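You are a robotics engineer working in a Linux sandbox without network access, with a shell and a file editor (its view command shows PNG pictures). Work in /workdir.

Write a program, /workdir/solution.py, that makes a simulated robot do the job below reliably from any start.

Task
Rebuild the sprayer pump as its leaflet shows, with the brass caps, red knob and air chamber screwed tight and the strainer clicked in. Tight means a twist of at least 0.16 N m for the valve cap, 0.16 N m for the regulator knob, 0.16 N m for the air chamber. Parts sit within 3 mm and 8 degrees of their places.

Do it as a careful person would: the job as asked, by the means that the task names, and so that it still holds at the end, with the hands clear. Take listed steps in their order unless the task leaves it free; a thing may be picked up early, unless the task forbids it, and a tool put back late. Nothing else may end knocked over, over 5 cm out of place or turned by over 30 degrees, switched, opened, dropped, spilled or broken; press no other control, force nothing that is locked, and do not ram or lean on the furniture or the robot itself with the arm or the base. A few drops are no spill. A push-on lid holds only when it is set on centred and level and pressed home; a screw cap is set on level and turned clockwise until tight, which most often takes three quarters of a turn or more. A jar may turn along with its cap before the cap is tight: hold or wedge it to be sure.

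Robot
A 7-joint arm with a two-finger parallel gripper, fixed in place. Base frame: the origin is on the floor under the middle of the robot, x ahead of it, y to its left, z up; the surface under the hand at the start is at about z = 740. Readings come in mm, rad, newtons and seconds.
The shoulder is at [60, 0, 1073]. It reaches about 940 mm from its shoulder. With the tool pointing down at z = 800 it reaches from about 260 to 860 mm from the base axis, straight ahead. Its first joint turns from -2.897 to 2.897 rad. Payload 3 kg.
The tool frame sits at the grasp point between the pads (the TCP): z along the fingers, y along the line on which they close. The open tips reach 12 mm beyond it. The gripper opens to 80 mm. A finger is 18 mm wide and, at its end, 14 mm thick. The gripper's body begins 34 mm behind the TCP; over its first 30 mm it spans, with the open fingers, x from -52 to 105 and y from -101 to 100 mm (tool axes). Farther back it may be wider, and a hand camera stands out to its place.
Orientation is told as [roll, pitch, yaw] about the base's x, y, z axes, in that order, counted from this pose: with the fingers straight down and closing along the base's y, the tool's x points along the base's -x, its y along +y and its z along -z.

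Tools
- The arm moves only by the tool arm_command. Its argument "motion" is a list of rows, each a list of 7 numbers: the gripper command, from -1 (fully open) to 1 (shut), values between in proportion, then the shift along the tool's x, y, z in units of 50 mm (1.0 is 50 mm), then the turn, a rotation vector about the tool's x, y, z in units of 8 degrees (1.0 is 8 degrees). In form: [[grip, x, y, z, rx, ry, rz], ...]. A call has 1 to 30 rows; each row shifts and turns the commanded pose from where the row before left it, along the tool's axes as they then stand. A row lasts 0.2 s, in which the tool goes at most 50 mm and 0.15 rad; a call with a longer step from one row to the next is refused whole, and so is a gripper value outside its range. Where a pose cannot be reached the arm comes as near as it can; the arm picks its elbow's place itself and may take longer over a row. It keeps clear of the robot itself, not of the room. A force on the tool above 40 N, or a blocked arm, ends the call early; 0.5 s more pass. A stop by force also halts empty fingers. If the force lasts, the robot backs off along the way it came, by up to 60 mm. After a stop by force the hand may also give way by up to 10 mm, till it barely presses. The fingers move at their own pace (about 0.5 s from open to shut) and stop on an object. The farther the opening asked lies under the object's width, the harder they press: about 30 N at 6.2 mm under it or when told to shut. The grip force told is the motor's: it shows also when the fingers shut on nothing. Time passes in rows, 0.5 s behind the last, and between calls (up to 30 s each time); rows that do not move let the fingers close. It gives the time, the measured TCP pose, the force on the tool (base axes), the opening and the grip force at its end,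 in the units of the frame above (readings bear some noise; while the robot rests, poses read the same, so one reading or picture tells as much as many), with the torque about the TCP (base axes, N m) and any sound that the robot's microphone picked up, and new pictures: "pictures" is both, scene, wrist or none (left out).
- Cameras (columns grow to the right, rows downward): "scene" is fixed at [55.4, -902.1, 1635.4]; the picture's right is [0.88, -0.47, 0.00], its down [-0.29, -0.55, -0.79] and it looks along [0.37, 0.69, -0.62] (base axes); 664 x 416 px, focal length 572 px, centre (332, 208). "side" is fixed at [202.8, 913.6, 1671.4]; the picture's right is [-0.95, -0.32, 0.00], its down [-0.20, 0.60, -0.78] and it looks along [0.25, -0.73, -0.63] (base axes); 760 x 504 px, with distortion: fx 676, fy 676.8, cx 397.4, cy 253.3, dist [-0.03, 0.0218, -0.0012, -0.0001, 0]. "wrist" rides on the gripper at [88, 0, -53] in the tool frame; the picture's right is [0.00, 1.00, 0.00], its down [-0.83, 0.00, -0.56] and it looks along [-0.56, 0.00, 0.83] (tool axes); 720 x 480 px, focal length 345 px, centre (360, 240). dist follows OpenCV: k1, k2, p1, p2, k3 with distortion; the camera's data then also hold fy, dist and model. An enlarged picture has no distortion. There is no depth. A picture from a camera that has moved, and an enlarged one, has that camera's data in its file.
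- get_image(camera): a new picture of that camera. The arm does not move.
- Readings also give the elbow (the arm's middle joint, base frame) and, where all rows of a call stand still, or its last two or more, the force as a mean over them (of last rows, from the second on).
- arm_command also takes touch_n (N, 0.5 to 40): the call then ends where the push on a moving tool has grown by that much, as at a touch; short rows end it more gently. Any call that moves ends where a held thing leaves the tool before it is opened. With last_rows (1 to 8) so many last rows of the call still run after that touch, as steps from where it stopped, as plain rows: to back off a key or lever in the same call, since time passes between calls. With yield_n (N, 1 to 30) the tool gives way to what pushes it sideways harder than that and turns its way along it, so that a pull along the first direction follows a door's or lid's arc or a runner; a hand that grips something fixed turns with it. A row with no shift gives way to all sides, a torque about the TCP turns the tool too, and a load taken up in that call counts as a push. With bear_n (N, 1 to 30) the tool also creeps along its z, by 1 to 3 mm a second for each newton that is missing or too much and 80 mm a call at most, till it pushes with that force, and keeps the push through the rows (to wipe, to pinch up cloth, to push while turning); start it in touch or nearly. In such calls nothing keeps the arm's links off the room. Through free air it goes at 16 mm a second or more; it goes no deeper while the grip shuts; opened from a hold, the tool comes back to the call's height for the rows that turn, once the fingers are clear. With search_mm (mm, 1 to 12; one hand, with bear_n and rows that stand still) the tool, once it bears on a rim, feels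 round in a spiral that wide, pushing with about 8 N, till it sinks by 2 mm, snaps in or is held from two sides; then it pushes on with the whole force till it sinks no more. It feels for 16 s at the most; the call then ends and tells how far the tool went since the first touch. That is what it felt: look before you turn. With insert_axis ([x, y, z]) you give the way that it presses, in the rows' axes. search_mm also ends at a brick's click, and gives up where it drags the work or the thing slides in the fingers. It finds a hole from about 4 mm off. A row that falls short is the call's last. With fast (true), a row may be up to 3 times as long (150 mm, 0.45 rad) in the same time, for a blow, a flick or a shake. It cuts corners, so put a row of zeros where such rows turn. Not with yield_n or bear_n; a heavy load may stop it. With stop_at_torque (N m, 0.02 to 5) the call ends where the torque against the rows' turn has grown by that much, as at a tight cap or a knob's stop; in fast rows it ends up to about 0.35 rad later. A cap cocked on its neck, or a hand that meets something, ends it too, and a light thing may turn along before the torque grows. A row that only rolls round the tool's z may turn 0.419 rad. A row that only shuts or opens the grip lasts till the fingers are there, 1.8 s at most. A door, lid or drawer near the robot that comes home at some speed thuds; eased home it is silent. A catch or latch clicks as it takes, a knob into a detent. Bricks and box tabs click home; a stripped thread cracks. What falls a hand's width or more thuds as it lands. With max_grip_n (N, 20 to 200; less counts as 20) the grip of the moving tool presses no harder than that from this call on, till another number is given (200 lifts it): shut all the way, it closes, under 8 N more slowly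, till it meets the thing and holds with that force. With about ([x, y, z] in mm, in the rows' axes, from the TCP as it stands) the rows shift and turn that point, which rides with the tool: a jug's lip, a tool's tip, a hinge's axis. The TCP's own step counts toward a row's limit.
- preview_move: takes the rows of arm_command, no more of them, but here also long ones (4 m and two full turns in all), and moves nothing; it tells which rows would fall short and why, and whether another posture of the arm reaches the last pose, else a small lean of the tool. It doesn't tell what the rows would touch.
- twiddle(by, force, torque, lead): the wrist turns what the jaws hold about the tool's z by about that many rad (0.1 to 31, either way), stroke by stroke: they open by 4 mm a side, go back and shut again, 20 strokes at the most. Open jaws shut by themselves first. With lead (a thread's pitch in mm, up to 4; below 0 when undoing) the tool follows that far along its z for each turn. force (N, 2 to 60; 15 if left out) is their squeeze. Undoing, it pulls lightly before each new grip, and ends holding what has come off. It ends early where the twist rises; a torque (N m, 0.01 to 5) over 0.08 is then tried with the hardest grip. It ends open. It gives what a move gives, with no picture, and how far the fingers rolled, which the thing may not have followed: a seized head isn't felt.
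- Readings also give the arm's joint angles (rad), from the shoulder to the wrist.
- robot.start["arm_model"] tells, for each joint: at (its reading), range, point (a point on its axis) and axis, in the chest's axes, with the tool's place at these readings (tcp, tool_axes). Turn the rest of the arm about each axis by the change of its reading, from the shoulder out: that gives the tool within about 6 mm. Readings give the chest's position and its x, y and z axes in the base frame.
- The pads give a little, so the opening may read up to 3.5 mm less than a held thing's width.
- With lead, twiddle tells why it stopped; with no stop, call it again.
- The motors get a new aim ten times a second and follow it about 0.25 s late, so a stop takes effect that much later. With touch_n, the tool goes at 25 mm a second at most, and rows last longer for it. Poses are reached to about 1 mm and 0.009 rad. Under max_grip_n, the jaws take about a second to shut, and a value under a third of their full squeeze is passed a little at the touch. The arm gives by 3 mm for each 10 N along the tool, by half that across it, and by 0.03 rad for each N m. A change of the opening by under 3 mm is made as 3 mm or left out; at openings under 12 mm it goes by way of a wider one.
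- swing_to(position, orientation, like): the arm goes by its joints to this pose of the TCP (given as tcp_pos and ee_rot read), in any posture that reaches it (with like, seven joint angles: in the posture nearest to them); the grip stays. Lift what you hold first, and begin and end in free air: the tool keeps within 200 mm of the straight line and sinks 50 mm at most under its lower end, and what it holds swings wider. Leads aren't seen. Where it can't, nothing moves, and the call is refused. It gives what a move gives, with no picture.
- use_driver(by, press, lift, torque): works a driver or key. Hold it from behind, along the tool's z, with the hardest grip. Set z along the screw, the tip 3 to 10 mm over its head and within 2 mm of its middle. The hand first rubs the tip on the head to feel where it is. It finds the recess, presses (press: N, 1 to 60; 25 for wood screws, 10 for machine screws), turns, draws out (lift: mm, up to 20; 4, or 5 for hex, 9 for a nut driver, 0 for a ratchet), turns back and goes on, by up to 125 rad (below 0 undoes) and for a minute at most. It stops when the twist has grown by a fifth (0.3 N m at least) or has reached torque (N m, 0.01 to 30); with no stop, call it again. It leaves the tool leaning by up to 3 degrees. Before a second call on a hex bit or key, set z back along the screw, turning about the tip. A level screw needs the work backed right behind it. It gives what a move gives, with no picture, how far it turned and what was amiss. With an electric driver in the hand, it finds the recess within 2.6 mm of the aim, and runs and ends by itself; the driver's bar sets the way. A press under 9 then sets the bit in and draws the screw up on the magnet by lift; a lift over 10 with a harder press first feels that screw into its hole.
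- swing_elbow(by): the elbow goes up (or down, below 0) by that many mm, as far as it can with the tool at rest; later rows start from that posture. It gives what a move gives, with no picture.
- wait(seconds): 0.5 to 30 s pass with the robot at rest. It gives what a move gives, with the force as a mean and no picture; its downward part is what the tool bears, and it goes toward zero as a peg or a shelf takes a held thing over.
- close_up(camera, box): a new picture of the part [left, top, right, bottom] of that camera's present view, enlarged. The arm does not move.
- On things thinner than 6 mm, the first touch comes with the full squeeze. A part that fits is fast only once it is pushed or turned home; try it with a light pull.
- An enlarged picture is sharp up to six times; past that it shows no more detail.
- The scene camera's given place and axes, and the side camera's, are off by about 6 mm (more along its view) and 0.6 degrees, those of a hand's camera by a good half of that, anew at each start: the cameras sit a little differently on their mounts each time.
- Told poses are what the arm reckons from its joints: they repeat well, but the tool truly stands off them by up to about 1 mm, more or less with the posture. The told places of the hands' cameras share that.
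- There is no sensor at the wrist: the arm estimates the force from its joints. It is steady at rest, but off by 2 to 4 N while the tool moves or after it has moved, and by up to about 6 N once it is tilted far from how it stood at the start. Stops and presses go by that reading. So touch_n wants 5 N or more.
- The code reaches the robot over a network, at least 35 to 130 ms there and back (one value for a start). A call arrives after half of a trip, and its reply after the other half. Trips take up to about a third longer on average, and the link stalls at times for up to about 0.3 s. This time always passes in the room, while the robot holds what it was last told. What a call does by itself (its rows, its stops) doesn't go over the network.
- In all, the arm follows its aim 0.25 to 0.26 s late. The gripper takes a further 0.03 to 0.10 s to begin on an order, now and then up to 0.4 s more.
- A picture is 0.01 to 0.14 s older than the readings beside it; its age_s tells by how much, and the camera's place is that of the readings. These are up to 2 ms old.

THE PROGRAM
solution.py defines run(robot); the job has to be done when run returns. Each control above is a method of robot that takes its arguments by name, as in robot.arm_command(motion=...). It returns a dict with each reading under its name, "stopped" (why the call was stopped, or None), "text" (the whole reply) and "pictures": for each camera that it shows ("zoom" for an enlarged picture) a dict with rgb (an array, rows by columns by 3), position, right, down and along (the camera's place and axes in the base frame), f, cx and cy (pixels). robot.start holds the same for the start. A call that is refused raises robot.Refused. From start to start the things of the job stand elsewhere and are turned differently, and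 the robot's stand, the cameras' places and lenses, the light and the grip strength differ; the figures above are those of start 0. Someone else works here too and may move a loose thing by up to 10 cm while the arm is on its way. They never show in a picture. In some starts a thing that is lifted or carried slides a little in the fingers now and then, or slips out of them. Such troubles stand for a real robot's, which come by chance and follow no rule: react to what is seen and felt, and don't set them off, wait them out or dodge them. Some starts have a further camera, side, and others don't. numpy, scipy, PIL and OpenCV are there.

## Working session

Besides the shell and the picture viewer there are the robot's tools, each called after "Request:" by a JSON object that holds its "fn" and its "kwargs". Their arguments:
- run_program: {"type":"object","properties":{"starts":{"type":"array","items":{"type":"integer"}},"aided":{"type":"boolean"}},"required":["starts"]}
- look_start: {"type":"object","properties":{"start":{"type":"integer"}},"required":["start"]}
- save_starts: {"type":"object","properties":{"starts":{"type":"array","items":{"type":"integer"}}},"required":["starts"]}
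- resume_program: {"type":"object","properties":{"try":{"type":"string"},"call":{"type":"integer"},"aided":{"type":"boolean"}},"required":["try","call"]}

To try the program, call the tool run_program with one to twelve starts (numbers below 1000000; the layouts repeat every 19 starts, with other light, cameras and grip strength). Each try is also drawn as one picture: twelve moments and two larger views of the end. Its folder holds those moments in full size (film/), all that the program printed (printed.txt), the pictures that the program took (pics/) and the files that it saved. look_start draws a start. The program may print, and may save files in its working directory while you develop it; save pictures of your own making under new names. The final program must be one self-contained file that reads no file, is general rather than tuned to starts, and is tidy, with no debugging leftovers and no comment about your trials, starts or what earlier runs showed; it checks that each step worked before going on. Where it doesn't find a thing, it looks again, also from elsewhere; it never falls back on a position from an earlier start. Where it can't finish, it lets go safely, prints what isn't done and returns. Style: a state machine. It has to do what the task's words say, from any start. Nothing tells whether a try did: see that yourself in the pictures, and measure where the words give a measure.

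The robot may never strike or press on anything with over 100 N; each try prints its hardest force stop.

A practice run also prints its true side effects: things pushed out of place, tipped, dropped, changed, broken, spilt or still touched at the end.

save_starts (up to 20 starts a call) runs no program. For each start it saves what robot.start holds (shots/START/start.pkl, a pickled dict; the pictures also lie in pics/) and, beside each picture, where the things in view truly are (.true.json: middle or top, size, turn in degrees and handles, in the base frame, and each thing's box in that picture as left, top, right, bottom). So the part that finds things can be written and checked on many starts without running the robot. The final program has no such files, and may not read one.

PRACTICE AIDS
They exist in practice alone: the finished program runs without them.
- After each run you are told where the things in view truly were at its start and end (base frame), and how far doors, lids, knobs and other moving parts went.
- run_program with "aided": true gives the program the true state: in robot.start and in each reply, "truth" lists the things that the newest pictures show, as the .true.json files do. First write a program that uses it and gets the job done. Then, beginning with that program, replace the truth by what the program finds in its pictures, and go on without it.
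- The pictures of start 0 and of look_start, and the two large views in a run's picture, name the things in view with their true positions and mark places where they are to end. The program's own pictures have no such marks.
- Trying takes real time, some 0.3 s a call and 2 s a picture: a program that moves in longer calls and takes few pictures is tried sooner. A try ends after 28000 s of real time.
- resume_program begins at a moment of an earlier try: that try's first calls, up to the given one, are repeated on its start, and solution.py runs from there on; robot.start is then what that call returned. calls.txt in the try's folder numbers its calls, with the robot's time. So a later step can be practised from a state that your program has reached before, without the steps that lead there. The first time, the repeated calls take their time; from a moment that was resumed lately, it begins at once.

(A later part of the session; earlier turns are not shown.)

```bash
cd /workdir && cat src/20_arm.py
```

```text
# ------------------------------------------------------------------------------------- the arm

# Balls that fill the forearm: the share of the way from wrist to elbow, and how far they stand out to its left.
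FOREARM = ((0.0, -12.0), (0.0, 35.0), (0.0, 75.0), (0.15, 0.0), (0.15, 65.0), (0.3, 50.0), (0.45, 20.0), (0.6, 0.0),
           (0.8, 0.0))
BOWL = np.vstack([circle(int(26 * np.cos(angle))) * np.cos(angle) - UP * np.sin(angle)
                  for angle in np.arange(0.0, 1.5, 0.24)])      # the lower half of a unit ball


class Kinematics:
    """Works out postures from the arm's model, with the elbow up."""

    def __init__(self, start):
        model, chest = start["arm_model"], np.array(start["chest position"], float)
        axes = np.array(start["chest axes"], float)
        self.at, self.limits = np.array(model["at"]), np.array(model["range"]) + (0.06, -0.06)
        self.limits[2:5] = (-1.0, 1.0), (0.62, self.limits[3, 1]), (-1.4, 1.4)  # elbow up and bent, wrist not flipped
        self.points, self.axes = chest + np.array(model["point"]) @ axes, np.array(model["axis"]) @ axes
        self.tcp, self.tool = chest + np.array(model["tcp"]) @ axes, (np.array(model["tool_axes"]) @ axes).T

    def forward(self, joints):
        """The joints' points and axes, the TCP and the tool's axes."""
        turns = Rotation.from_rotvec(self.axes * (joints - self.at)[:, None]).as_matrix()
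        turn, shift, points, axes = np.eye(3), np.zeros(3), [], []
        for point, axis, own in zip(self.points, self.axes, turns):
            points.append(turn @ point + shift)
            axes.append(turn @ axis)
            turn = turn @ own
            shift = points[-1] - turn @ point
        return np.array(points), np.array(axes), turn @ self.tcp + shift, turn @ self.tool

    def out_of_range(self, pose):
        """A quick test for poses beyond the stretched arm, or so near that the folded one could not rise from them."""
        along = tool_axes(*pose[3:])[:, 2]
        span = pose[:3] - 207.0 * along - self.points[0]
        return (np.hypot(span @ along, np.linalg.norm(np.cross(span, along)) - 88.0) > 716.5
                or np.hypot(*span[:2]) + 88.0 * along[2] < 235.0)

    def solve(self, pose, joints=None):
        """The joint angles for a pose, starting from given ones; None if it is out of reach."""
        if joints is None:
            nearer = pose[:3] - 0.25 * apart(pose, self.points[0]) * level(bearing(pose)) + UP * 60.0
            level_tool = make_pose(nearer, pose[3])
            joints = np.array([bearing(pose), 0.3, 0.0, 2.0, 0.0, 0.85, bearing(pose) - pose[3]])
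            for share in (0.0, 0.5):
                joints = self.approach(level_tool + share * (pose - level_tool), joints, 5)[0]
        joints, reached = self.approach(pose, joints, 30)
        return joints if reached else None

    def reaches_past(self, pose, by):
        """Whether a pose is within reach with some millimetres to spare."""
        return self.solve(pose + (*level(bearing(pose)) * by, 0.0, 0.0)) is not None

    def rises_from(self, pose):
        """Whether the tool can go straight up from a pose, as far as it must to travel."""
        return all(self.solve(raised(pose, by)) is not None for by in (45.0, 90.0))

    def approach(self, pose, joints, rounds):
        goal = tool_axes(*pose[3:])
        for _ in range(rounds):
            points, axes, tcp, tool = self.forward(joints)
            miss = np.r_[(pose[:3] - tcp) / 300.0, Rotation.from_matrix(goal @ tool.T).as_rotvec()]
            if np.linalg.norm(miss) < 0.002:
                return joints, True
            at_limit = np.min(abs(joints[:, None] - self.limits), axis=1) < 1e-6
            ease = np.where(at_limit, 0.2, 1.0) * (1, 1, 0.3, 1, 1, 1, 1)
            slopes = np.hstack([np.cross(axes, tcp - points) / 300.0, axes]).T * ease
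            step = slopes.T @ np.linalg.solve(slopes @ slopes.T + 1e-4 * np.eye(6), miss) * ease
            joints = np.clip(joints + step / max(1.0, abs(step).max() / 0.35), *self.limits.T)
        return joints, False

    def links(self, joints):
        """Points on the underside of the forearm and the wrist."""
        points, axes, _, _ = self.forward(joints)
        elbow, wrist, head = points[3], points[5], points[6] - axes[6] * ((points[6] - points[5]) @ axes[6])
        middles = [(wrist + (elbow - wrist) * share + axes[5] * aside, 60.0) for share, aside in FOREARM]
        middles += [(head + axes[6] * along, 52.0) for along in (-15.0, 30.0, 70.0)]
        return np.vstack([middle + radius * BOWL for middle, radius in middles])


class Arm:
    """Absolute moves on top of the robot's relative rows.

    aim is the commanded pose, width the commanded opening and span the width of a firmly held part.
    """

    def __init__(self, robot):
        self.robot, self.heard = robot, ""
        self.read(robot.start)
        self.take_stock()
        self.width, self.span = self.opening, None

    def read(self, reply):
        self.reply = reply
        self.pos = np.array(reply["tcp_pos"], float)
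        self.axes = Rotation.from_euler("xyz", reply["ee_rot"]).as_matrix() @ tool_axes(0.0)
        self.joints = np.array(reply["joint angles"], float)
        self.opening = reply["opening"]
        self.force = np.array(reply.get("mean force", reply["wrist_force"]), float)
        self.heard += str(reply.get("heard", ""))
        return reply

    def take_stock(self):
        """Takes the measured pose for the commanded one, after a call that ended who knows where."""
        near = bearing(self.pos) - self.joints[6]
        yaw = near + wrap(np.arctan2(-self.axes[0, 1], self.axes[1, 1]) - near)
        self.aim = make_pose(self.pos, yaw, np.arctan2(self.axes[2, 0], -self.axes[2, 2]))

    def anchor(self, joints=None):
        """Sets the robot's commanded pose to the one counted here, in a given posture. Only in free air."""
        joints = self.joints if joints is None else joints
        self.read(self.robot.swing_to(position=self.aim[:3].tolist(), like=joints.tolist(),
                                      orientation=[0.0, float(self.aim[4]), float(wrap(self.aim[3]))]))

    def row(self, shift=(0.0, 0.0, 0.0), turn=(0.0, 0.0, 0.0)):
        grip = np.clip(1.0 - self.width / 40.0, -1.0, 1.0)
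        return [float(v) for v in (grip, *np.divide(shift, 50.0), *np.divide(turn, np.radians(8.0)))]

    def rows_through(self, poses, step):
        rows, last = [], self.aim
        for pose in poses:
            change = pose - last
            count = int(np.ceil(max(np.linalg.norm(change[:3]) / step, np.hypot(*change[3:]) / 0.14, 1e-6)))
            for i in range(count):
                a, b = last + change * i / count, last + change * (i + 1) / count
                axes = tool_axes(*a[3:])
                turn = Rotation.from_matrix(axes.T @ tool_axes(*b[3:])).as_rotvec()
                rows.append(self.row(axes.T @ (b - a)[:3], turn))
            last = pose
        return rows

    def send(self, rows, **options):
        """Runs rows; gives the reason why they were cut short, if they were."""
        for i in range(0, len(rows), 30):
            stopped = self.read(self.robot.arm_command(motion=rows[i:i + 30], **options))["stopped"]
            if self.span is not None and not self.holding():
                raise Trouble("the part has slipped out of the fingers")
            if "out of reach" in self.reply["text"]:
                raise Trouble("the arm fell short of its goal")
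            if stopped:
                return stopped
        return None

    def follow(self, *poses, step=45.0, rest=0, **options):
        """Goes through free air by way of poses, then rests for some rows."""
        stopped = self.send(self.rows_through(poses, step) + [self.row()] * rest, **options)
        self.aim = poses[-1].copy()
        if stopped:
            raise Trouble(stopped)

    def rise(self, by, step=10.0, rest=0):
        self.follow(raised(self.aim, by), step=step, rest=rest)

    def lower(self, z, touch, step):
        """Goes straight down till the TCP is at a height; tells whether a touch of so many newtons came first."""
        goal = raised(self.aim, z - self.pos[2])
        touched = self.send(self.rows_through([goal], step), touch_n=touch) is not None
        self.aim = raised(goal, self.pos[2] - goal[2]) if touched else goal
        return touched

    def push(self, by, rest):
        """Presses on downward by some millimetres, unless a jolt cuts that short."""
        goal = raised(self.aim, -by)
        jolted = self.send(self.rows_through([goal], by + 1.0) + [self.row()] * rest)
        self.aim = raised(goal, self.pos[2] - goal[2]) if jolted else goal

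    def land(self, z, touch=9.0):
        """Goes slowly down to a height, or onto what lies in the way; gives the height reached."""
        self.push(1.5 if self.lower(z, touch, 1.5) else 0.0, rest=1)
        return self.pos[2]

    def ease_off(self):
        """Stops pressing down."""
        if self.aim[2] < self.pos[2] - 0.5:
            self.rise(self.pos[2] - self.aim[2], step=3.0)

    def settle(self, pos, within=0.3):
        """Nudges the tool, against the joints' friction, till it stands at pos."""
        for _ in range(4):
            miss = pos - self.pos
            if np.linalg.norm(miss * (1.0, 1.0, 0.5)) < within:
                break
            self.follow(self.aim + (*miss * 0.8, 0.0, 0.0), rest=1)

    def feel_for_hole(self, push, radius):
        """Bears down and feels round for the way in."""
        self.send([self.row()] * 3, bear_n=push, search_mm=radius)
        self.take_stock()

    def twiddle(self, **how):
        """Turns what stands between the fingers; gives the reason why it stopped, if it did."""
        stopped = self.read(self.robot.twiddle(**how))["stopped"]
        self.take_stock()
        self.width = self.opening
        return stopped

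    def roll_to(self, angle):
        """Turns the hand about its own axis till the last joint stands at an angle."""
        turn = angle - self.joints[6]
        count = int(abs(turn) / 0.3) + 1
        stopped = self.send([self.row(turn=(0.0, 0.0, turn / count))] * count + [self.row()])
        self.take_stock()
        if stopped:
            raise Trouble(stopped)

    def feel_twist(self, least):
        """Grips hard and turns clockwise by small steps; tells whether the thing bears that twist."""
        self.width = 0.0
        self.send([self.row()] * 3)
        idle, twist = self.reply["ft_torque"][2], 0.0
        for _ in range(6):
            stopped = self.send([self.row(turn=(0.0, 0.0, 0.01)), self.row(), self.row()])
            twist = self.reply["ft_torque"][2] - idle
            if stopped or twist >= least:
                break
        self.take_stock()
        return twist >= least

    def open(self, width):
        self.width, self.span = min(width, 80.0), None
        self.send([self.row()])

    def let_go(self, width):
        """Opens the fingers round a thing that is fixed; tells whether they came off it cleanly.

        A pad that sticks to it draws the hand aside. It is peeled off with a pull and a small clockwise turn.
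        """
        for peels in range(4):
            pos, opening, aim = self.pos, self.opening, self.aim
            self.open(width)
            if apart(self.pos, pos) < 2.0:
                return not peels
            away = 7.0 * np.sign(width - opening) * unit(at_height(pos - self.pos, 0.0))
            self.open(width + 10.0)
            self.follow(*(aim + (*away, turn, 0.0) for turn in (0.0, -0.1, -0.2)), rest=1)
            self.follow(aim, rest=1)
        return False

    def close(self, span):
        """Shuts the fingers firmly on a thing of that width; tells whether they hold such a thing."""
        self.width = span - 7.0
        self.send([self.row()] * 2)
        self.span = span if span - 4.0 < self.opening < span + 2.0 else None
        return self.span is not None

    def seize(self):
        """Shuts the fingers slowly on a thing of any width; tells whether it comes along under a light pull."""
        self.width = 0.0
        jolted = self.send([self.row()] * 4, max_grip_n=20.0)
        self.width = self.opening if jolted else 0.0
        self.send([self.row()], max_grip_n=200.0)
        self.take_stock()
        self.span = 6.0 if self.opening > 3.0 and not jolted else None
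        return self.span is not None and not self.lower(self.pos[2] + 20.0, 14.0, 3.0)

    def holding(self):
        return self.span is not None and self.opening > self.span - 4.0
```

```bash
cd /workdir; sed -n 1,420p src/70_job.py
```

```text
# ------------------------------------------------------------------------------------- the job

VALVES = ("valve 1", "valve 2", "valve 3")
STEPS = ([(kind, port) for kind in (SEAT, BALL) for port in (*VALVES, "regulator")]
         + [(kind, port) for kind in (CAGE, CAP) for port in VALVES]
         + [(PLUNGER, "regulator"), (SPRING, "regulator"), (KNOB, "regulator"), (STRAINER, "inlet"),
            (RING, "chamber"), (CHAMBER, "chamber")])
# The height of each kind's foot over the table once it is fitted.
HOME = {SEAT: 22.2, BALL: 28.3, CAGE: 31.2, CAP: 35.0, PLUNGER: 43.8, SPRING: 54.3, KNOB: 42.0, STRAINER: 26.1,
        RING: 35.3, CHAMBER: 39.0}
# The height of the foot at which the hand stops, for the kinds that are then turned or pressed home.
SET_ON = {CAP: 40.0, KNOB: 48.0, CHAMBER: 44.3, STRAINER: 27.3}
SCREWED = (CAP, KNOB, CHAMBER)
DROPPED = (SEAT, BALL, CAGE, RING)      # these are let go with the fingertips on the port's rim
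# What a sunken part shows once it is home: circles that have or lack a colour.
# Each is (colour, least likeness, height, radius, whether it has the colour).
MARKS = {SEAT: (("blue", 0.0, 9.0, 8.5, True), ("blue", 0.3, 9.0, 13.5, False), ("blue", 0.7, 4.5, 2.0, False)),
         BALL: (("blue", 0.0, 2.9, 6.7, False),),
         RING: (("black", -0.95, 3.0, 17.5, True), ("black", 0.0, 11.7, 13.0, False))}
SEATED = 2.0            # a held part that stays higher than this over its place has met something
LEANS = (0.075, 0.125)  # the lean of the plunger and spring that is aimed for, and the most that will do
LEAD = 2.0              # the pitch of the threads
STROKE = (-1.5, 1.0)    # the last joint's angles between which the hand turns a part, well clear of its ends
STROKES = 14            # far more than any of the threads takes
TWIST = 0.3             # N m; what the threads are tightened to
LEAST_TWIST = 0.2       # N m; what they must then be felt to bear
BOUNCE = 220.0          # a part that is lost nearer than this to the pump's middle may have come to lie on it
PATIENCE = 16           # setbacks in one step before the job is given up
# Camera places (pump's frame), yaws and pitches.
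PORT_VIEWS = (((-70.0, 0.0, 200.0), 0.0, 0.0), ((20.0, -75.0, 240.0), 1.5, 0.5), ((-10.0, 0.0, 290.0), 0.0, 0.3),
              ((20.0, 75.0, 240.0), -1.5, 0.5))
TABLE_VIEWS = ([((-5.0, y, 330.0), 0.0, 0.0) for y in (300.0, 20.0, -270.0)]
               + [((-200.0, y, 380.0), 0.0, 0.38) for y in (-270.0, 20.0, 300.0)])
FURTHER_VIEWS = ([((x, y, 260.0), 1.57, 0.45) for x, y in (
    (-120.0, 330.0), (60.0, 330.0), (60.0, 130.0), (-120.0, 130.0),
    (-120.0, -90.0), (60.0, -90.0), (60.0, -330.0), (-120.0, -330.0))]
    + [((-290.0, y, 300.0), 0.0, 0.58) for y in (-400.0, -130.0, 150.0)])


class State(Enum):
    FIND_PUMP = auto()      # locates the pump and calibrates the hand camera on its ports
    SURVEY = auto()         # looks the table over for the loose parts
    CHOOSE = auto()         # picks out the part to take next
    EXAMINE = auto()        # measures it from close by
    PICK = auto()           # takes it
    PUT_DOWN = auto()       # stands it up, or puts it where it is easier to get at
    INSERT = auto()         # brings it to its port
    SCREW = auto()          # turns it tight
    PRESS = auto()          # pushes it till it clicks
    CHECK = auto()          # makes sure that it is home
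    STRAIGHTEN = auto()     # sets the plunger and its spring upright
    NUDGE = auto()          # helps a seat or the ring down if it has stuck on the way
    REGRIP = auto()         # puts the fingers round any other part that is not home
    TAKE_OFF = auto()       # takes it off again
    SEARCH = auto()         # looks for a part that has fallen on the pump
    DRAG = auto()           # draws a seat out of a nook
    SHOVE = auto()          # pushes a taller part out of one
    RESCUE = auto()         # takes it from there
    RECOVER = auto()        # gets the hand clear after a setback
    LEAVE = auto()          # lets go and goes up
    END = auto()


class Job:
    """The state machine: each state is a method that gives the next state."""

    def __init__(self, robot):
        self.robot, self.arm, self.kinematics = robot, Arm(robot), Kinematics(robot.start)
        self.mount, self.cast = np.zeros(6), np.zeros(2)
        self.bench = self.planner = None
        self.calibrated = self.surveyed = False
        self.first_looks = []               # poses round the pump, with what they showed before any part was touched
        self.todo, self.setbacks = list(STEPS), 0
        self.part = self.grasp = None       # the part in question and how it is taken
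        self.out_of_turn = False            # whether it is only moved, before its own step is due
        self.doubted = None                 # where it stood when it last seemed to have been moved
        self.held = None                    # the same part in the tool's frame, while it is in the hand
        self.at_port = False                # whether it may have been left at its port
        self.fast = False                   # whether it has been felt to be tight, or heard to click
        self.lost_at = None                 # where to look first for a part that has gone
        self.tried = []                     # the yaws at which the hand has tried to rescue it

    def run(self):
        state = State.FIND_PUMP
        while state is not State.END:
            try:
                state = getattr(self, state.name.lower())()
            except Exception as trouble:    # whatever went wrong, the hand must still be got clear
                print(f"{state.name.lower()}: {trouble}")
                self.arm.take_stock()
                self.setbacks += 1
                state = State.END if state is State.LEAVE else State.RECOVER
            if self.setbacks > PATIENCE and state not in (State.LEAVE, State.END):
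                state = State.LEAVE
        for kind, port in self.todo:
            print(f"not done: the {kind.name} at the {port} port")

    # ---- looking and moving

    def picture(self):
        return View(self.robot.get_image(camera="wrist")["pictures"]["wrist"], self.mount, self.cast)

    def zoom(self, points, margin=0.0):
        """An enlarged picture of some points and what lies within a margin round them."""
        eye = self.arm.pos + self.arm.axes @ (CAMERA_AT + CAMERA_AXES @ self.mount[:3])
        seen = (points - eye) @ self.arm.axes @ CAMERA_AXES
        wide = self.robot.start["pictures"]["wrist"]
        pixels = (wide["cx"], wide["cy"]) + wide["f"] * seen[:, :2] / seen[:, 2:]
        pad, size = wide["f"] * margin / seen[:, 2].mean(), np.array(np.shape(wide["rgb"])[1::-1])
        low = np.clip(pixels.min(axis=0) - pad, 0, size - 40)
        high = np.clip(pixels.max(axis=0) + pad, low + 40, size)
        reply = self.robot.close_up(camera="wrist", box=[int(v) for v in (*low, *high)])
        return View(reply["pictures"]["zoom"], self.mount, self.cast)

    def sight_of(self, part, margin):
        return self.bench.sight(self.zoom(part.points(), margin), self.arm.opening)

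    def travel(self, goal, opening=None, rest=2):
        """Goes to a pose over everything in the way, and comes down to it gently."""
        arm = self.arm
        widest = max(arm.opening, opening or 0.0)
        poses = self.planner.route(arm.aim, goal, widest, self.held)
        if poses is None:
            self.withdraw()
            poses = self.planner.route(arm.aim, goal, widest, self.held)
        if poses is None:
            raise Trouble("there is no free way")
        step = 45.0 if self.held is None else 30.0
        if poses[0][2] > arm.aim[2] + 1.0:
            arm.follow(poses[0], step=20.0)
        arm.width = arm.width if opening is None else opening
        if poses[-1][2] > goal[2] + 1.0:
            arm.follow(*poses, step=step, rest=1)
            arm.follow(goal, step=5.0, rest=rest, touch_n=14.0)
        else:
            arm.follow(*poses, goal, step=step, rest=rest)

    def withdraw(self):
        """Goes up and swings the arm into an easy posture."""
        arm = self.arm
        arm.rise(max(TABLE_Z + 210.0 - arm.aim[2], 1.0), step=20.0)
        arm.aim = make_pose(level(bearing(arm.pos)) * 500.0 + UP * (TABLE_Z + 260.0), bearing(arm.pos))
        arm.anchor(self.kinematics.solve(arm.aim))

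    def look_at(self, spot, height, yaw=None):
        """Takes the camera over a spot, and there lets the arm regain its usual posture.

        After a setback it stands off to one side or another, since a glare may have spoilt the last look.
        """
        arm = self.arm
        yaw = bearing(spot) + np.clip(arm.aim[3] - bearing(spot), -1.6, 3.2) if yaw is None else yaw
        off = level(2.4 * self.setbacks / 0.5) * 25.0 * (self.setbacks > 1.0)
        self.travel(self.planner.look_pose(spot, yaw, 60.0, height, off), 60.0)
        posture = self.kinematics.solve(arm.aim)
        if posture is not None and abs(posture - arm.joints).max() > 0.35:
            arm.anchor(posture)

    def hover(self, eye, yaw, pitch):
        """Takes the camera to a place high over the table, drawn in as far as the reach demands."""
        pump = self.bench.pump
        pose = camera_pose(pump.place(eye), pump.heading + yaw, pitch)
        for _ in range(20):
            if self.kinematics.reaches_past(pose, 15.0):
                break
            pose[:3] -= 10.0 * level(bearing(pose))
        self.travel(pose, 80.0)

    def carried(self):
        """The held part, in the base frame."""
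        return in_room(self.held, self.arm.pos, self.arm.axes)

    def release(self, width):
        """Lets the held part go and rises clear of it."""
        arm, top = self.arm, self.carried().points()[:, 2].max()
        arm.open(width)
        self.held = None
        arm.rise(max(top + TIP + 8.0 - arm.pos[2], 8.0))

    def fitted_part(self, step=None):
        """The part of a step, by default of the present one, where it is to end."""
        kind, port = step or self.todo[0]
        return Part.resting(kind, self.bench.pump.rim(port), UP, self.bench.pump.origin[2] + HOME[kind])

    def over_port(self, height, yaw, opening):
        """Brings the empty fingertips to a height over the rim of the present step's port."""
        rim = self.bench.pump.rim(self.todo[0][1])
        self.travel(make_pose(rim + UP * (height + TIP), yaw_at(rim, yaw)), opening)
        return rim

    # ---- finding things

    def find_pump(self):
        arm = self.arm
        arm.rise(max(TABLE_Z + 200.0 - arm.aim[2], 1.0), step=30.0)
        arm.anchor()
        views = [View(self.robot.start["pictures"][camera]) for camera in ("wrist", "scene")]
        if self.setbacks:
            side = (0.0, 0.5, -0.5)[self.setbacks % 3]
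            arm.follow(make_pose(at_height(level(side) * 520.0, 1120.0), side), rest=2)
            views = [self.picture(), View(self.robot.get_image(camera="scene")["pictures"]["scene"])]
        _, pump = max(map(spot_pump, views), key=lambda found: found[0])
        if pump is None:
            raise Trouble("the pump is not in sight")
        self.bench = Bench(pump)
        self.planner, views, self.first_looks = Planner(self.kinematics, self.bench), [], []
        for eye, yaw, pitch in PORT_VIEWS:
            self.hover(eye, yaw, pitch)
            views.append(self.zoom(pump.place(corners((-65.0, -105.0, 20.0), (65.0, 105.0, 55.0)))))
            self.first_looks.append((arm.aim.copy(), self.picture()))
        wide_views = [view for _, view in self.first_looks]
        cast = colour_cast(wide_views, pump)
        for view in views + wide_views:
            view.cast = cast
        pump, mount, agree = calibrate(views, pump)
        if agree < 0.7:
            raise Trouble("the pump's ports are not where they seemed")
        for view in wide_views:
            view.remount(mount)
        self.bench.pump, self.mount, self.cast, self.calibrated, self.setbacks = pump, mount, cast, True, 0
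        return State.SURVEY

    def survey(self):
        """Looks where a part was lost, then over the table, then from other sides, till no part is missing."""
        bench, places = self.bench, TABLE_VIEWS + FURTHER_VIEWS
        if not self.surveyed:
            views = []
            for place in TABLE_VIEWS:
                self.hover(*place)
                views.append(self.picture())
            bench.leaflet = Leaflet.find([Sight(view, 80.0) for view in views[:3]], bench.pump)
            for view in views:
                bench.update(bench.sight(view, 80.0))
            self.surveyed, places = True, FURTHER_VIEWS
        if self.lost_at is not None:
            spot, self.lost_at = at_height(self.lost_at, bench.pump.origin[2]), None
            self.look_at(spot, 280.0)
            bench.update(bench.sight(self.picture(), 60.0))
            if self.part.kind in bench.missing() and apart(spot, bench.pump.origin) < BOUNCE:
                return State.SEARCH
        for place in places:
            if not bench.missing():
                break
            self.hover(*place)
            bench.update(bench.sight(self.picture(), 80.0))
        return State.CHOOSE

    def choose(self):
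        """Takes on the easiest part of the kind that is due, or else one that has to be moved first."""
        if not self.todo:
            return State.LEAVE
        planner, (kind, _) = self.planner, self.todo[0]
        stock = self.bench.stock(kind)
        if not stock and self.bench.surplus() and self.setbacks < 6.0:      # it may have been taken for another kind
            self.grasp, self.part, self.out_of_turn = None, replace(self.bench.surplus()[0], kind=kind), False
            return State.EXAMINE
        if not stock:
            self.bench.refuted, self.at_port = [], True     # it may have fallen into its place
            self.setbacks += 1
            raise Trouble(f"no {kind.name} is in sight")

        def options(parts, shift_only):
            self.out_of_turn = shift_only
            return [(grasp, part) for part in parts if (grasp := planner.grasp(part, shift_only=shift_only))]

        found = (options(self.walled_in_later(), True) or options(stock, False)
                 or options([blocker for part in stock for blocker in planner.blockers(part)], True))
        if found:
            self.grasp, self.part = max(found, key=lambda o: (o[0].purpose is Purpose.FIT, o[0].merit + o[1].trust))
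        else:
            print(f"no {kind.name} seems within reach")
            self.grasp, self.part, self.out_of_turn, planner.thorough = None, stock[0], False, True
            self.setbacks += 1
            if self.setbacks > 2.0 and kind in self.bench.upset:
                return self.lose(self.part.centre)
        return State.EXAMINE

    def walled_in_later(self):
        """The parts of the last steps that the arm could not get at over the tall knob and strainer."""
        if self.setbacks > 3 or (KNOB, "regulator") not in self.todo[1:]:
            return []
        fitted = [self.fitted_part(step) for step in STEPS[:-1]]
        later = Planner(self.kinematics, replace(self.bench, loose=[], fitted=fitted))
        return [part for kind in (STRAINER, CHAMBER) for part in self.bench.stock(kind) if later.grasp(part) is None]

    def examine(self):
        """Looks at the chosen part and its neighbours from close by, and plans the grasp anew."""
        bench, guess, yaw = self.bench, self.part, self.grasp and self.grasp.pose[3]
        self.look_at(guess.centre, 180.0, yaw)
        bench.update(bench.sight(self.picture(), self.arm.opening))
        sight = self.sight_of(guess, 22.0)
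        shapes = [part for part in find_parts(sight, bench) if overlap(part, guess)] + [replace(guess, match=0.0)]
        found = [part for shape in shapes if (part := by_pattern(shape, sight, bench)).match > 0.4]
        bench.swap([part for part in bench.loose if overlap(part, guess)])
        if not found:
            print(f"the {guess.kind.name} is not where it was")
            bench.refuted += [guess] if guess.match and guess.trust < CLOSE_TRUST else []
            self.setbacks += 0.5
            return self.lose(guess.centre) if guess.kind in bench.missing() else State.SURVEY
        part = found[0]
        if part.kind in LIES_FROM and not part.lying:
            part.axis = -UP if shows_foot(replace(part, axis=UP), sight.view) else UP
        self.part = replace(part, trust=part.match * 1.5)
        self.note("exam", sight)
        bench.swap([], [self.part])
        if part.kind is not guess.kind:
            self.setbacks += 0.5
            return State.SURVEY
        if part.lying and part.kind in LIES_FROM:
            self.tell_ends(guess.axis)
        self.grasp = self.planner.grasp(self.part, yaw, self.out_of_turn)
        return State.PICK if self.grasp else State.CHOOSE

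    def tell_ends(self, likely):
        """Finds out which end of a lying cage, cap or knob is its top, by a slanting look at one of them."""
        part = self.part
        part.axis = np.copysign(1.0, part.axis @ likely) * part.axis
        for end in (part.axis, -part.axis):
            pose = camera_pose(part.centre + 185.0 * UP + 125.0 * end, yaw_at(part.centre, np.arctan2(*-end[1::-1])))
            if self.planner.can_look_from(pose, 60.0):
                self.travel(pose, 60.0)
                part.axis = -end if shows_foot(replace(part, axis=end), self.zoom(part.points(), 14.0)) else end
                self.note(f"ends {part.axis.round(1)}")
                return

    # ---- handling a part

    def pick(self):
        part = self.part
        self.come_over()
        sight = self.sight_of(part, 12.0)
        self.bench.hide_foreground(sight, part)
        self.note("pre", sight)
        if has_moved(part, sight) and (self.doubted is None or apart(self.doubted, part.centre) > 1.5):
            print(f"the {part.kind.name} seems to have been moved")
            self.doubted = part.centre
            self.setbacks += 0.5
            return State.EXAMINE
        self.straddle()
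        self.lift()
        return State.INSERT if self.grasp.purpose is Purpose.FIT else State.PUT_DOWN

    def come_over(self):
        """Brings the open fingers just over the part."""
        grasp = self.grasp
        clear = self.bench.terrain(4.0).shortfall(placed(hand_points(grasp.opening), grasp.pose))
        above = max(clear, self.part.points()[:, 2].max() - grasp.pose[2] + TIP + 6.0)
        self.travel(raised(grasp.pose, above), grasp.opening)

    def straddle(self):
        """Lowers them round it. For the flat ring they go on till they touch what it lies on."""
        arm = self.arm
        if arm.lower(self.grasp.pose[2] + 2.0, 9.0, 5.0):
            raise Trouble("the fingers have met something")
        arm.rise(-2.0, rest=1)
        arm.settle(self.grasp.pose[:3], 0.4)
        if self.part.kind is RING:
            floor = self.part.bottom + lowest_tip(arm.aim[4])
            if arm.land(floor - 1.5, 6.0) > floor + 2.2:
                raise Trouble("the fingers stand on the ring or on something beside it")
            arm.ease_off()

    def lift(self):
        arm, part = self.arm, self.part
        if not arm.close(self.grasp.span):
            raise Trouble(f"the fingers hold no {part.kind.name}")
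        self.held = in_hand(part, arm.pos, arm.axes)
        if abs(self.held.centre[1]) < RING_WALL / 2:
            self.held.centre[1] = 0.0           # the fingers have centred it
        self.bench.swap([part])
        arm.rise(12.0, step=6.0)

    def put_down(self):
        arm, pose = self.arm, self.free_place()
        self.travel(raised(pose, 20.0))
        self.note("down")
        arm.lower(pose[2] - 0.5, 6.0, 1.5)
        part = self.planner.come_to_rest(self.carried(), self.grasp.purpose)
        self.release(self.grasp.opening + 2.0)
        self.setbacks += 0.5
        if not self.part.match:     # it has not been seen how it sat in the fingers
            self.lost_at = part.centre
            return State.SURVEY
        self.bench.swap([], [part])
        return State.CHOOSE

    def free_place(self):
        """The pose in which to put the held part down, after a look at what may have been moved there meanwhile."""
        arm, bench, start = self.arm, self.bench, self.arm.aim.copy()
        self.travel(raised(self.planner.put_down(self.held, self.grasp, start), 90.0))
        sight = bench.sight(self.picture(), arm.opening)
        sight.hidden |= sight.covered(self.carried().points(), 6.0)
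        near = [part for part in find_parts(sight, bench) if part.match > 0.4 and apart(part.centre, arm.pos) < 160.0]
        self.note("near", (sight, near))
        return Planner(self.kinematics, replace(bench, loose=bench.loose + near)).put_down(self.held, self.grasp, start)

    def insert(self):
        arm, bench, (kind, port) = self.arm, self.bench, self.todo[0]
        rim, reach = bench.pump.rim(port), self.held.at(0.0)[2]
        tops = [part.at(part.kind.height)[2] for part in bench.fitted if apart(part.centre, rim) < 10.0]
        entry = max([rim[2], *tops])
        foot, opening = bench.pump.origin[2] + SET_ON.get(kind, HOME[kind]), self.grasp.span + 6.0
        if kind in DROPPED:
            foot = max(foot, rim[2] + TIP - reach)
            opening = 16.0 if kind is RING else max(opening, 2.0 * NECK_RADIUS + 5.0)
        pose = self.planner.stance(self.held, at_height(rim, foot), opening, arm.aim[3])
        self.travel(raised(pose, entry - foot + 13.0), rest=1)
        self.note("over")
        if kind in (SEAT, RING):
            pose[:3] -= self.shift_in_hand()
        arm.heard, self.at_port = "", True
        if not arm.lower(pose[2] + entry - foot + 2.0, 9.0, 4.0):
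            arm.follow(make_pose(at_height(pose, arm.aim[2]), pose[3]), rest=1)
            arm.settle(raised(pose, entry - foot + 1.5)[:3], 0.25)
        high = arm.land(pose[2] - 2.0) - pose[2]
        self.note(f"in high {high:.1f}")
        if high > SEATED and kind is not RING:
            arm.feel_for_hole(8.0, 5.0)
            high = arm.land(pose[2] - 2.0) - pose[2]
            self.note(f"felt high {high:.1f} off {(arm.pos - pose[:3])[:2].round(1)}")
```

```bash
cd /workdir && sed -n 420,811p src/70_job.py
```

```text
            self.note(f"felt high {high:.1f} off {(arm.pos - pose[:3])[:2].round(1)}")
            if high > SEATED:
                raise Trouble(f"the {kind.name} does not go in")
        if kind is STRAINER:
            return State.PRESS
        arm.ease_off()
        if kind in SCREWED:
            return State.SCREW
        self.release(opening)
        return State.CHECK

    def shift_in_hand(self):
        """By how much the ring has shifted in the fingers. A seat that has shifted would jam, so it is taken anew."""
        part = self.carried()
        seen, agree = fit_outline(part, [self.sight_of(part, 8.0)], np.eye(3)[:2], spread=2.5)
        shift = seen.centre - part.centre
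        self.note(f"shift {(shift @ self.arm.axes)[:2].round(1)} {agree:.2f}")
        if part.kind is RING:
            return shift * (agree > 0.35)
        if (agree < 0.6 or np.linalg.norm(shift) > 1.8) and self.setbacks < 3:
            raise Trouble("the seat has slid in the fingers")
        return np.zeros(3)

    def screw(self):
        arm, part = self.arm, self.fitted_part()
        self.held, arm.span, self.fast, stops = None, None, False, 0
        for _ in range(STROKES):
            tight = False
            if arm.twiddle(by=float(max(STROKE[1] - arm.joints[6], 0.3)), force=20.0, torque=TWIST, lead=LEAD):
                tight, stops = arm.feel_twist(LEAST_TWIST), stops + 1
                self.note(f"tight {tight}")
            self.fast = arm.let_go(self.grasp.span + 9.0) and tight     # peeling a pad off may have loosened it
            if self.fast or stops > 2:
                break
            arm.roll_to(STROKE[0])
        arm.rise(part.at(part.kind.height)[2] + TIP + 16.0 - arm.pos[2])
        arm.aim[4] = 0.0
        arm.anchor()
        return State.CHECK

    def press(self):
        arm, start = self.arm, self.arm.aim.copy()
        while "snap" not in arm.heard and arm.force[2] < 31.0 and arm.aim[2] > start[2] - 20.0:
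            arm.push(1.5, rest=2)
        self.note(f"pressed {arm.heard}")
        arm.ease_off()
        self.fast = "snap" in arm.heard
        if not self.fast:
            raise Trouble("the strainer has not clicked")
        self.release(self.grasp.span + 6.0)
        return State.CHECK

    def check(self):
        part = self.fitted_part()
        high = self.look_into_port(part) if part.kind in MARKS else self.feel_for_top(part)
        if abs(high) < 2.3 and (self.fast or part.kind not in (*SCREWED, STRAINER)):
            return State.STRAIGHTEN if part.kind is SPRING else self.tick_off()
        self.setbacks += 1
        self.part = replace(part, centre=part.centre + UP * max(high, 0.0))
        print(f"the {part.kind.name} is not {'home' if high > -2.3 else 'at its port'}")
        if high <= -2.3 or part.kind is RING or self.setbacks % 5.0 >= 4.0:
            return self.lose(part.centre)
        return State.NUDGE if part.kind in MARKS else State.REGRIP

    def tick_off(self):
        """Ends the present step; gives the state in which the next one begins."""
        self.bench.fitted.append(self.fitted_part())
        self.todo.pop(0)
        self.setbacks, self.at_port, self.fast, self.planner.thorough, self.tried = 0, False, False, False, []
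        return State.CHOOSE

    def look_into_port(self, part):
        """By how much a sunken part seems too high: 0 if it is home, far below that if it is not there.

        One that lies on the rim can seem home from one side, so after any doubt it has to from two.
        """
        rim, first, passes = self.bench.pump.rim(self.todo[0][1]), self.arm.aim[3], 0
        slant = 0.47 if part.kind is RING else 10.0 / (rim[2] - self.bench.pump.origin[2] - BORE_FLOOR)
        for turn in (0.0, 1.1, 2.2):
            yaw = yaw_at(rim, first - np.copysign(turn, first - bearing(rim) - YAW_MIDDLE))
            self.travel(camera_pose(rim + 185.0 * (UP - slant * level(yaw)), yaw), 60.0)
            view = self.zoom(part.points(), 22.0)
            shares = mark_shares(part, rim, view)
            self.note(f"check {np.round(shares, 2)} {port_share(part, rim, view):.2f}", view)
            passes += min(shares) > 0.7
            if passes == (2 if turn or self.setbacks else 1):
                return 0.0
        return rim[2] - part.bottom if part.kind is not BALL and port_share(part, rim, view) > 0.08 else -np.inf

    def feel_for_top(self, part):
        """By how much the top of a part that stands out of its port is too high."""
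        arm, top = self.arm, part.at(part.kind.height)
        rim = self.bench.pump.rim(self.todo[0][1])
        if apart(arm.pos, top) > 10.0 or abs(arm.aim[4]) > 0.1:
            self.over_port(top[2] - rim[2] + 25.0, bearing(top), arm.opening)
        arm.width = 0.0
        arm.follow(make_pose(at_height(top, arm.aim[2]), arm.aim[3]), rest=3)
        high = arm.land(top[2] + TIP - 5.0, 6.0) - TIP - top[2]
        self.note(f"touch {high:.1f}")
        arm.rise(15.0)
        arm.anchor()
        return high

    def straighten(self):
        """The plunger tips over on the ball till it meets the bore, unless it is slid up to the bore on that side."""
        arm, plunger = self.arm, self.fitted_part((PLUNGER, "regulator"))
        self.look_at(plunger.at(PLUNGER.height), 130.0)
        view = self.zoom(plunger.points(), 9.0)
        self.note("lean", view)
        lean, side = lean_of(plunger, self.bench.pump.rim("regulator"), view)
        if lean < np.interp(self.setbacks, (2.0, 8.0), LEANS):
            return self.tick_off()
        self.setbacks += 1
        self.part = self.fitted_part()
        self.grasp = self.planner.at_port(self.part, side)
        if self.grasp is None:
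            raise Trouble("there is no room for the fingers round the spring")
        self.come_over()
        self.straddle()
        if not arm.close(self.grasp.span):
            raise Trouble("the fingers hold no spring")
        arm.land(self.grasp.pose[2] - 3.5, 6.0)     # pressed down, the spring levels the plunger and takes it along
        arm.follow(arm.aim + (*side * 3.5, 0.0, 0.0), step=1.0, rest=1)
        arm.ease_off()
        arm.open(self.grasp.opening)
        arm.rise(25.0)
        arm.anchor()
        return State.STRAIGHTEN

    def nudge(self):
        """Centres the ring between the fingers, from two sides, or presses a seat in with them shut."""
        arm, heading = self.arm, self.bench.pump.heading
        if self.part.kind is RING:
            for yaw in (heading - np.pi / 4, heading + np.pi / 4):
                rim = self.over_port(12.0, yaw, 54.0)
                arm.land(rim[2] + TIP - 7.0)
                arm.open(2.0 * RING.radius - 1.0)
                arm.open(50.0)
                arm.rise(20.0)
        else:
            rim = self.over_port(16.0, heading + 0.8 * (self.setbacks % 3.0 - 1.0), 0.0)
            arm.land(rim[2] + TIP - 1.0, 14.0)
            self.note("poked")
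            arm.rise(rim[2] + TIP + 15.0 - arm.aim[2], step=5.0)
            arm.anchor()
        return State.CHECK

    def regrip(self):
        """A part that is well down its thread is turned on; any other is taken off."""
        part = self.part
        self.grasp = self.planner.at_port(part)
        if self.grasp is None:
            return self.lose(part.centre)
        self.come_over()
        self.straddle()
        threaded = part.kind in SCREWED and part.bottom < self.fitted_part().bottom + 3.5
        return State.SCREW if threaded and self.setbacks < 6.0 else State.TAKE_OFF

    def take_off(self):
        arm, part = self.arm, self.part
        if part.kind in SCREWED:
            for _ in range(2):
                if arm.twiddle(by=-31.0, force=30.0, lead=-LEAD):
                    break
            part.centre[2] += arm.pos[2] - self.grasp.pose[2]
        self.lift()
        self.at_port = False
        arm.rise(25.0)
        arm.aim[4] = 0.0
        arm.anchor()
        return State.PUT_DOWN

    # ---- setbacks and the end

    def lose(self, spot):
        """Notes where the part was last known to be; gives the state in which to look for it."""
        self.lost_at, self.at_port = spot, False
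        self.bench.upset.add(self.part.kind)
        return State.SEARCH if self.setbacks > 3.0 and apart(spot, self.bench.pump.origin) < BOUNCE else State.SURVEY

    def search(self):
        bench, kind, views, self.lost_at = self.bench, self.part.kind, [], None
        for pose, _ in self.first_looks:
            self.travel(pose, 80.0)
            views.append(self.picture())
        stray = Stray(kind, [view for _, view in self.first_looks], views, bench)
        cloud = stray.cloud()
        self.note("search", (views, cloud))
        if cloud is None and self.part in bench.loose and self.part.match > 0.6:
            cloud = self.part.points(48)
        if cloud is None:
            return State.SURVEY
        if kind is RING:
            self.part = stray.ring(cloud.mean(axis=0))
            self.note("ringfit")
            if apart(self.part.centre, self.fitted_part().centre) < 9.0:
                return State.NUDGE
            cloud, holds = self.part.rings([(2.0, 15.7), (2.0, 19.7)], 72), holds_on_ring(self.part)
        else:
            self.part = Part.resting(kind, cloud.mean(axis=0), UP, np.percentile(cloud[:, 2], 10.0))
            holds = holds_across(kind, cloud)
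        bench.swap([part for part in bench.loose
                    if part not in bench.others(kind) and apart(part.centre, self.part.centre) < kind.radius + 6.0])
        self.planner.thorough = True
        self.grasp = self.planner.fishing(cloud, holds, self.tried)
        self.note("plan")
        x, y, _ = bench.pump.local(self.part.centre)
        if kind is SEAT and abs(x) < 28.0 and abs(y) < 46.0:
            return State.DRAG
        if kind is not RING and abs(x) < 22.0 and 12.0 < abs(y) < 38.0 and (self.grasp is None or len(self.tried) % 2):
            return State.SHOVE
        return State.SURVEY if self.grasp is None else State.RESCUE

    def drag(self):
        """Draws a seat that has sunk among the pipes to where the fingers get round it."""
        arm, pump = self.arm, self.bench.pump
        goal = pump.place((0.0, np.copysign(58.0, pump.local(self.part.centre)[1]), 0.0))
        stance = self.planner.dragging(self.part, goal)
        if stance is None:
            raise Trouble("there is no room for the fingertips on the seat")
        self.setbacks += 1
        self.travel(raised(stance.pose, 45.0), 0.0)
        arm.land(stance.pose[2] - 5.0, 7.0)
        self.note("on top")
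        arm.send(arm.rows_through([make_pose(at_height(goal, arm.aim[2]), arm.aim[3])], 2.0), bear_n=7.0)
        self.note("dragged")
        arm.take_stock()
        arm.rise(45.0)
        arm.anchor()
        return State.SEARCH

    def shove(self):
        """Pushes a part away from the cross pipe, with the shut fingertips just over that."""
        arm, pump = self.arm, self.bench.pump
        side = np.sign(pump.local(self.part.centre)[1])
        stance = self.planner.shoving(side)
        if stance is None:
            raise Trouble(f"there is no room for the fingertips behind the {self.part.kind.name}")
        self.setbacks += 1
        self.travel(raised(stance.pose, 45.0), 0.0)
        if not arm.lower(stance.pose[2], 7.0, 2.0):
            end = make_pose(arm.aim[:3] + 34.0 * level(pump.heading + side * np.pi / 2), *arm.aim[3:])
            arm.send(arm.rows_through([end], 1.5), touch_n=10.0)
            arm.take_stock()
        self.note("shoved")
        arm.rise(45.0, step=5.0)
        arm.anchor()
        return State.SEARCH

    def rescue(self):
        arm, grasp, kind = self.arm, self.grasp, self.part.kind
        self.tried.append(grasp.pose[3])
        self.travel(raised(grasp.pose, 45.0), grasp.opening)
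        arm.land(grasp.pose[2] - 5.0, 7.0)
        arm.ease_off()
        self.held = in_hand(self.part, arm.pos, arm.axes)
        self.note(f"landed {arm.pos[2] - grasp.pose[2]:.1f} depth {TIP - self.held.centre[2]:.1f}")
        shoulders = self.held.rings([(0.7 * min(kind.height, 2.0 * kind.radius), RING_WALL * (kind is RING))])
        shoulder = shoulders[np.linalg.norm(shoulders * (3.0, 1.0, 0.0), axis=1).argmin()]
        if shoulder[2] < TIP and arm.seize():       # shutting on its very edge would wedge the fingers
            self.note("seized")
            return State.PUT_DOWN
        print(f"the fingers hold no {kind.name}")
        self.held = None
        self.setbacks += 1
        arm.open(grasp.opening)
        arm.rise(45.0)
        arm.anchor()
        return State.SEARCH if len(self.tried) % 3 else State.SURVEY

    def recover(self):
        arm = self.arm
        if not self.calibrated:
            return State.FIND_PUMP
        if self.held is not None and arm.holding():
            arm.rise(25.0)
            arm.anchor()
            self.at_port = False
            if self.grasp.purpose is Purpose.FIT or self.setbacks > 3:
                self.grasp.purpose = Purpose.SHIFT
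            return State.PUT_DOWN
        spot, lost, self.held = arm.pos, self.held is not None, None
        if lost and self.part.kind is self.todo[0][0] and apart(spot, self.fitted_part().centre) < 45.0:
            self.at_port = True
        arm.open(max(arm.opening + 6.0, 36.0 if self.at_port else 25.0))
        arm.rise(max(self.bench.pump.origin[2] + 130.0 - arm.pos[2], 10.0), step=15.0)
        arm.anchor(self.kinematics.solve(arm.aim))
        if self.at_port:
            return State.CHECK
        upset = self.part is not None and self.part.kind in self.bench.upset
        return self.lose(spot) if lost or upset else State.SURVEY

    def leave(self):
        arm = self.arm
        if arm.holding():
            arm.lower(TABLE_Z + TIP, 6.0, 3.0)
        arm.open(arm.opening + 12.0)
        arm.rise(max(TABLE_Z + 200.0 - arm.pos[2], 10.0), step=20.0)
        return State.END

    def note(self, *what):
        pass


def has_moved(part, sight):
    """Whether a sight shows that a part is no longer where it was measured."""
    if sight.shown_share(part) < 0.4:
        return False
    seen, agree = fit_resting(part, [sight])
    shifted = apart(seen.centre, part.centre) > 2.5 or seen.axis @ part.axis < 0.99
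    return sight.colour_share(part) < 0.45 or (agree > 0.5 and shifted)


def lightness(view):
    return np.log(cv2.GaussianBlur(view.rgb, (0, 0), 1.0).sum(axis=2) + 24.0)


def shows_foot(part, view):
    """Whether the end of a cage, cap or knob that is taken for its top is really its open foot."""
    radii, light = (2.0, 7.0) if part.kind is CAGE else np.arange(12.0, 16.3, 0.25), lightness(view)
    rings = np.array([sample(light, view.project(part.rings([(part.kind.height, radius)], 36))) for radius in radii])
    if part.kind is CAGE:       # its top has a dark spot in the middle
        return np.median(rings[1] - rings[0]) < 0.6
    return np.mean(np.max(rings[4:] - rings[:-4], axis=0) > 0.06) > 0.36    # the foot shows the edge of its thread


def by_pattern(part, sight, bench):
    """Measures a steel part anew if it has the pattern of a lying cage or spring, whose outlines tell little."""
    if part.kind not in (BALL, CAGE, SPRING):
        return part
    light, spots = lightness(sight.view), sight.view.on_plane(sight.view.grid(), part.bottom + 18.0)[..., :2]
    inside = np.linalg.norm(spots - part.centre[:2], axis=-1) < 9.0
    _, labels = cv2.connectedComponents((light < np.percentile(light[inside], 75.0) - 0.8).astype(np.uint8))
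    for label in np.flatnonzero(np.bincount(labels[inside])[1:] > 20) + 1:
        spreads, axes = np.linalg.eigh(np.cov(spots[labels == label].T))
        width, length = np.sqrt(12.0 * spreads)
        if part.lying and bench.left(CAGE) and 2.0 < width < 4.2 and 9.8 < length < 12.0:   # a window along its axis
            cage, agree = fit_resting(Part.resting(CAGE, part.centre, (*axes[:, 1], 0.0), part.bottom), [sight])
            return replace(cage, match=max(part.match, agree))
    slopes = sum(np.gradient(light, axis=i)[inside, None] * unit(np.gradient(spots, axis=i)[inside]) for i in (0, 1))
    spreads, axes = np.linalg.eigh(np.cov(slopes.T * sight.view.scale(part.centre)))
    if not bench.left(SPRING) or spreads[1] < max(9.0 * spreads[0], 0.18):      # coils make strong stripes
        return part
    middle, steel = part.centre, sight.view.grid()[sight.like["steel"] > 0.9]
    steel = sight.view.on_plane(steel, part.bottom + SPRING.radius)
    for _ in range(2):
        middle = np.median(steel[np.linalg.norm(steel - middle, axis=1) < 17.0], axis=0)
    return Part(SPRING, middle, np.append(axes[:, 1], 0.0), match=max(part.match, 0.7))


def mark_shares(part, rim, view):
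    """For each mark of a part that is home, how much of it a view shows, of what the port's neck leaves to be seen."""
    like, shares = likeness(view), []
    for colour, least, height, radius, wanted in MARKS[part.kind]:
        pixels = view.project(part.rings([(height, radius)], 48))
        crossing = np.linalg.norm(view.on_plane(pixels, rim[2]) - rim, axis=1)
        seen = crossing > min(NECK_RADIUS + 0.5, radius - 1.0) if part.kind is RING else crossing < BORE_RADIUS - 2.5
        shares.append(float(np.mean((sample(like[colour], pixels[seen]) > least) == wanted)))
    return shares


def port_share(part, rim, view):
    """The share of a port's mouth, or for the ring of its surroundings, that has a part's colour."""
    radii = np.arange(12.0, 22.0) if part.kind is RING else np.arange(1.0, 11.0)
    pixels = view.project(rim + np.vstack([circle(32) * radius for radius in radii]))
    return float(np.mean(sample(likeness(view)[part.kind.pieces[0][0]], pixels) > 0.5))


def find_edge(image, view, middle, radius, reach):
    """The middle of a level circle near a point, across which an image falls outward, and how clear it is, up to 1."""
    for step in (0.4, 0.1):
        ticks = np.arange(-reach, reach + step / 2, step)
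        middles = middle + np.array([[(x, y, 0.0)] for x in ticks for y in ticks])
        inner, outer = (sample(image, view.project(middles + (radius + by) * circle(48))) for by in (-0.4, 0.4))
        scores = np.tanh((inner - outer) / 0.3).mean(axis=1)
        middle, reach = middles[scores.argmax(), 0], step
    return middle, scores.max()


def lean_of(plunger, rim, view):
    """By what angle the plunger leans, and to which side, going by the end of its stem in the middle of the spring."""
    yellowness = -view.tints()[1]
    end, end_seen = find_edge(lightness(view), view, plunger.at(PLUNGER.height), 4.6, 7.0)
    neck, neck_seen = find_edge(yellowness, view, rim, 14.45, 2.4)
    face, coil = (np.median(sample(yellowness, view.project(end + radius * circle(48)))) for radius in (5.2, 9.3))
    if min(end_seen, neck_seen) < 0.45 or coil > face - 0.35:
        raise Trouble("the spring is not to be seen round the plunger")
    return (apart(end, neck) - 0.55) / (end[2] - neck[2]), unit(at_height(end - neck, 0.0) + 1e-9)


def run(robot):
    Job(robot).run()
```

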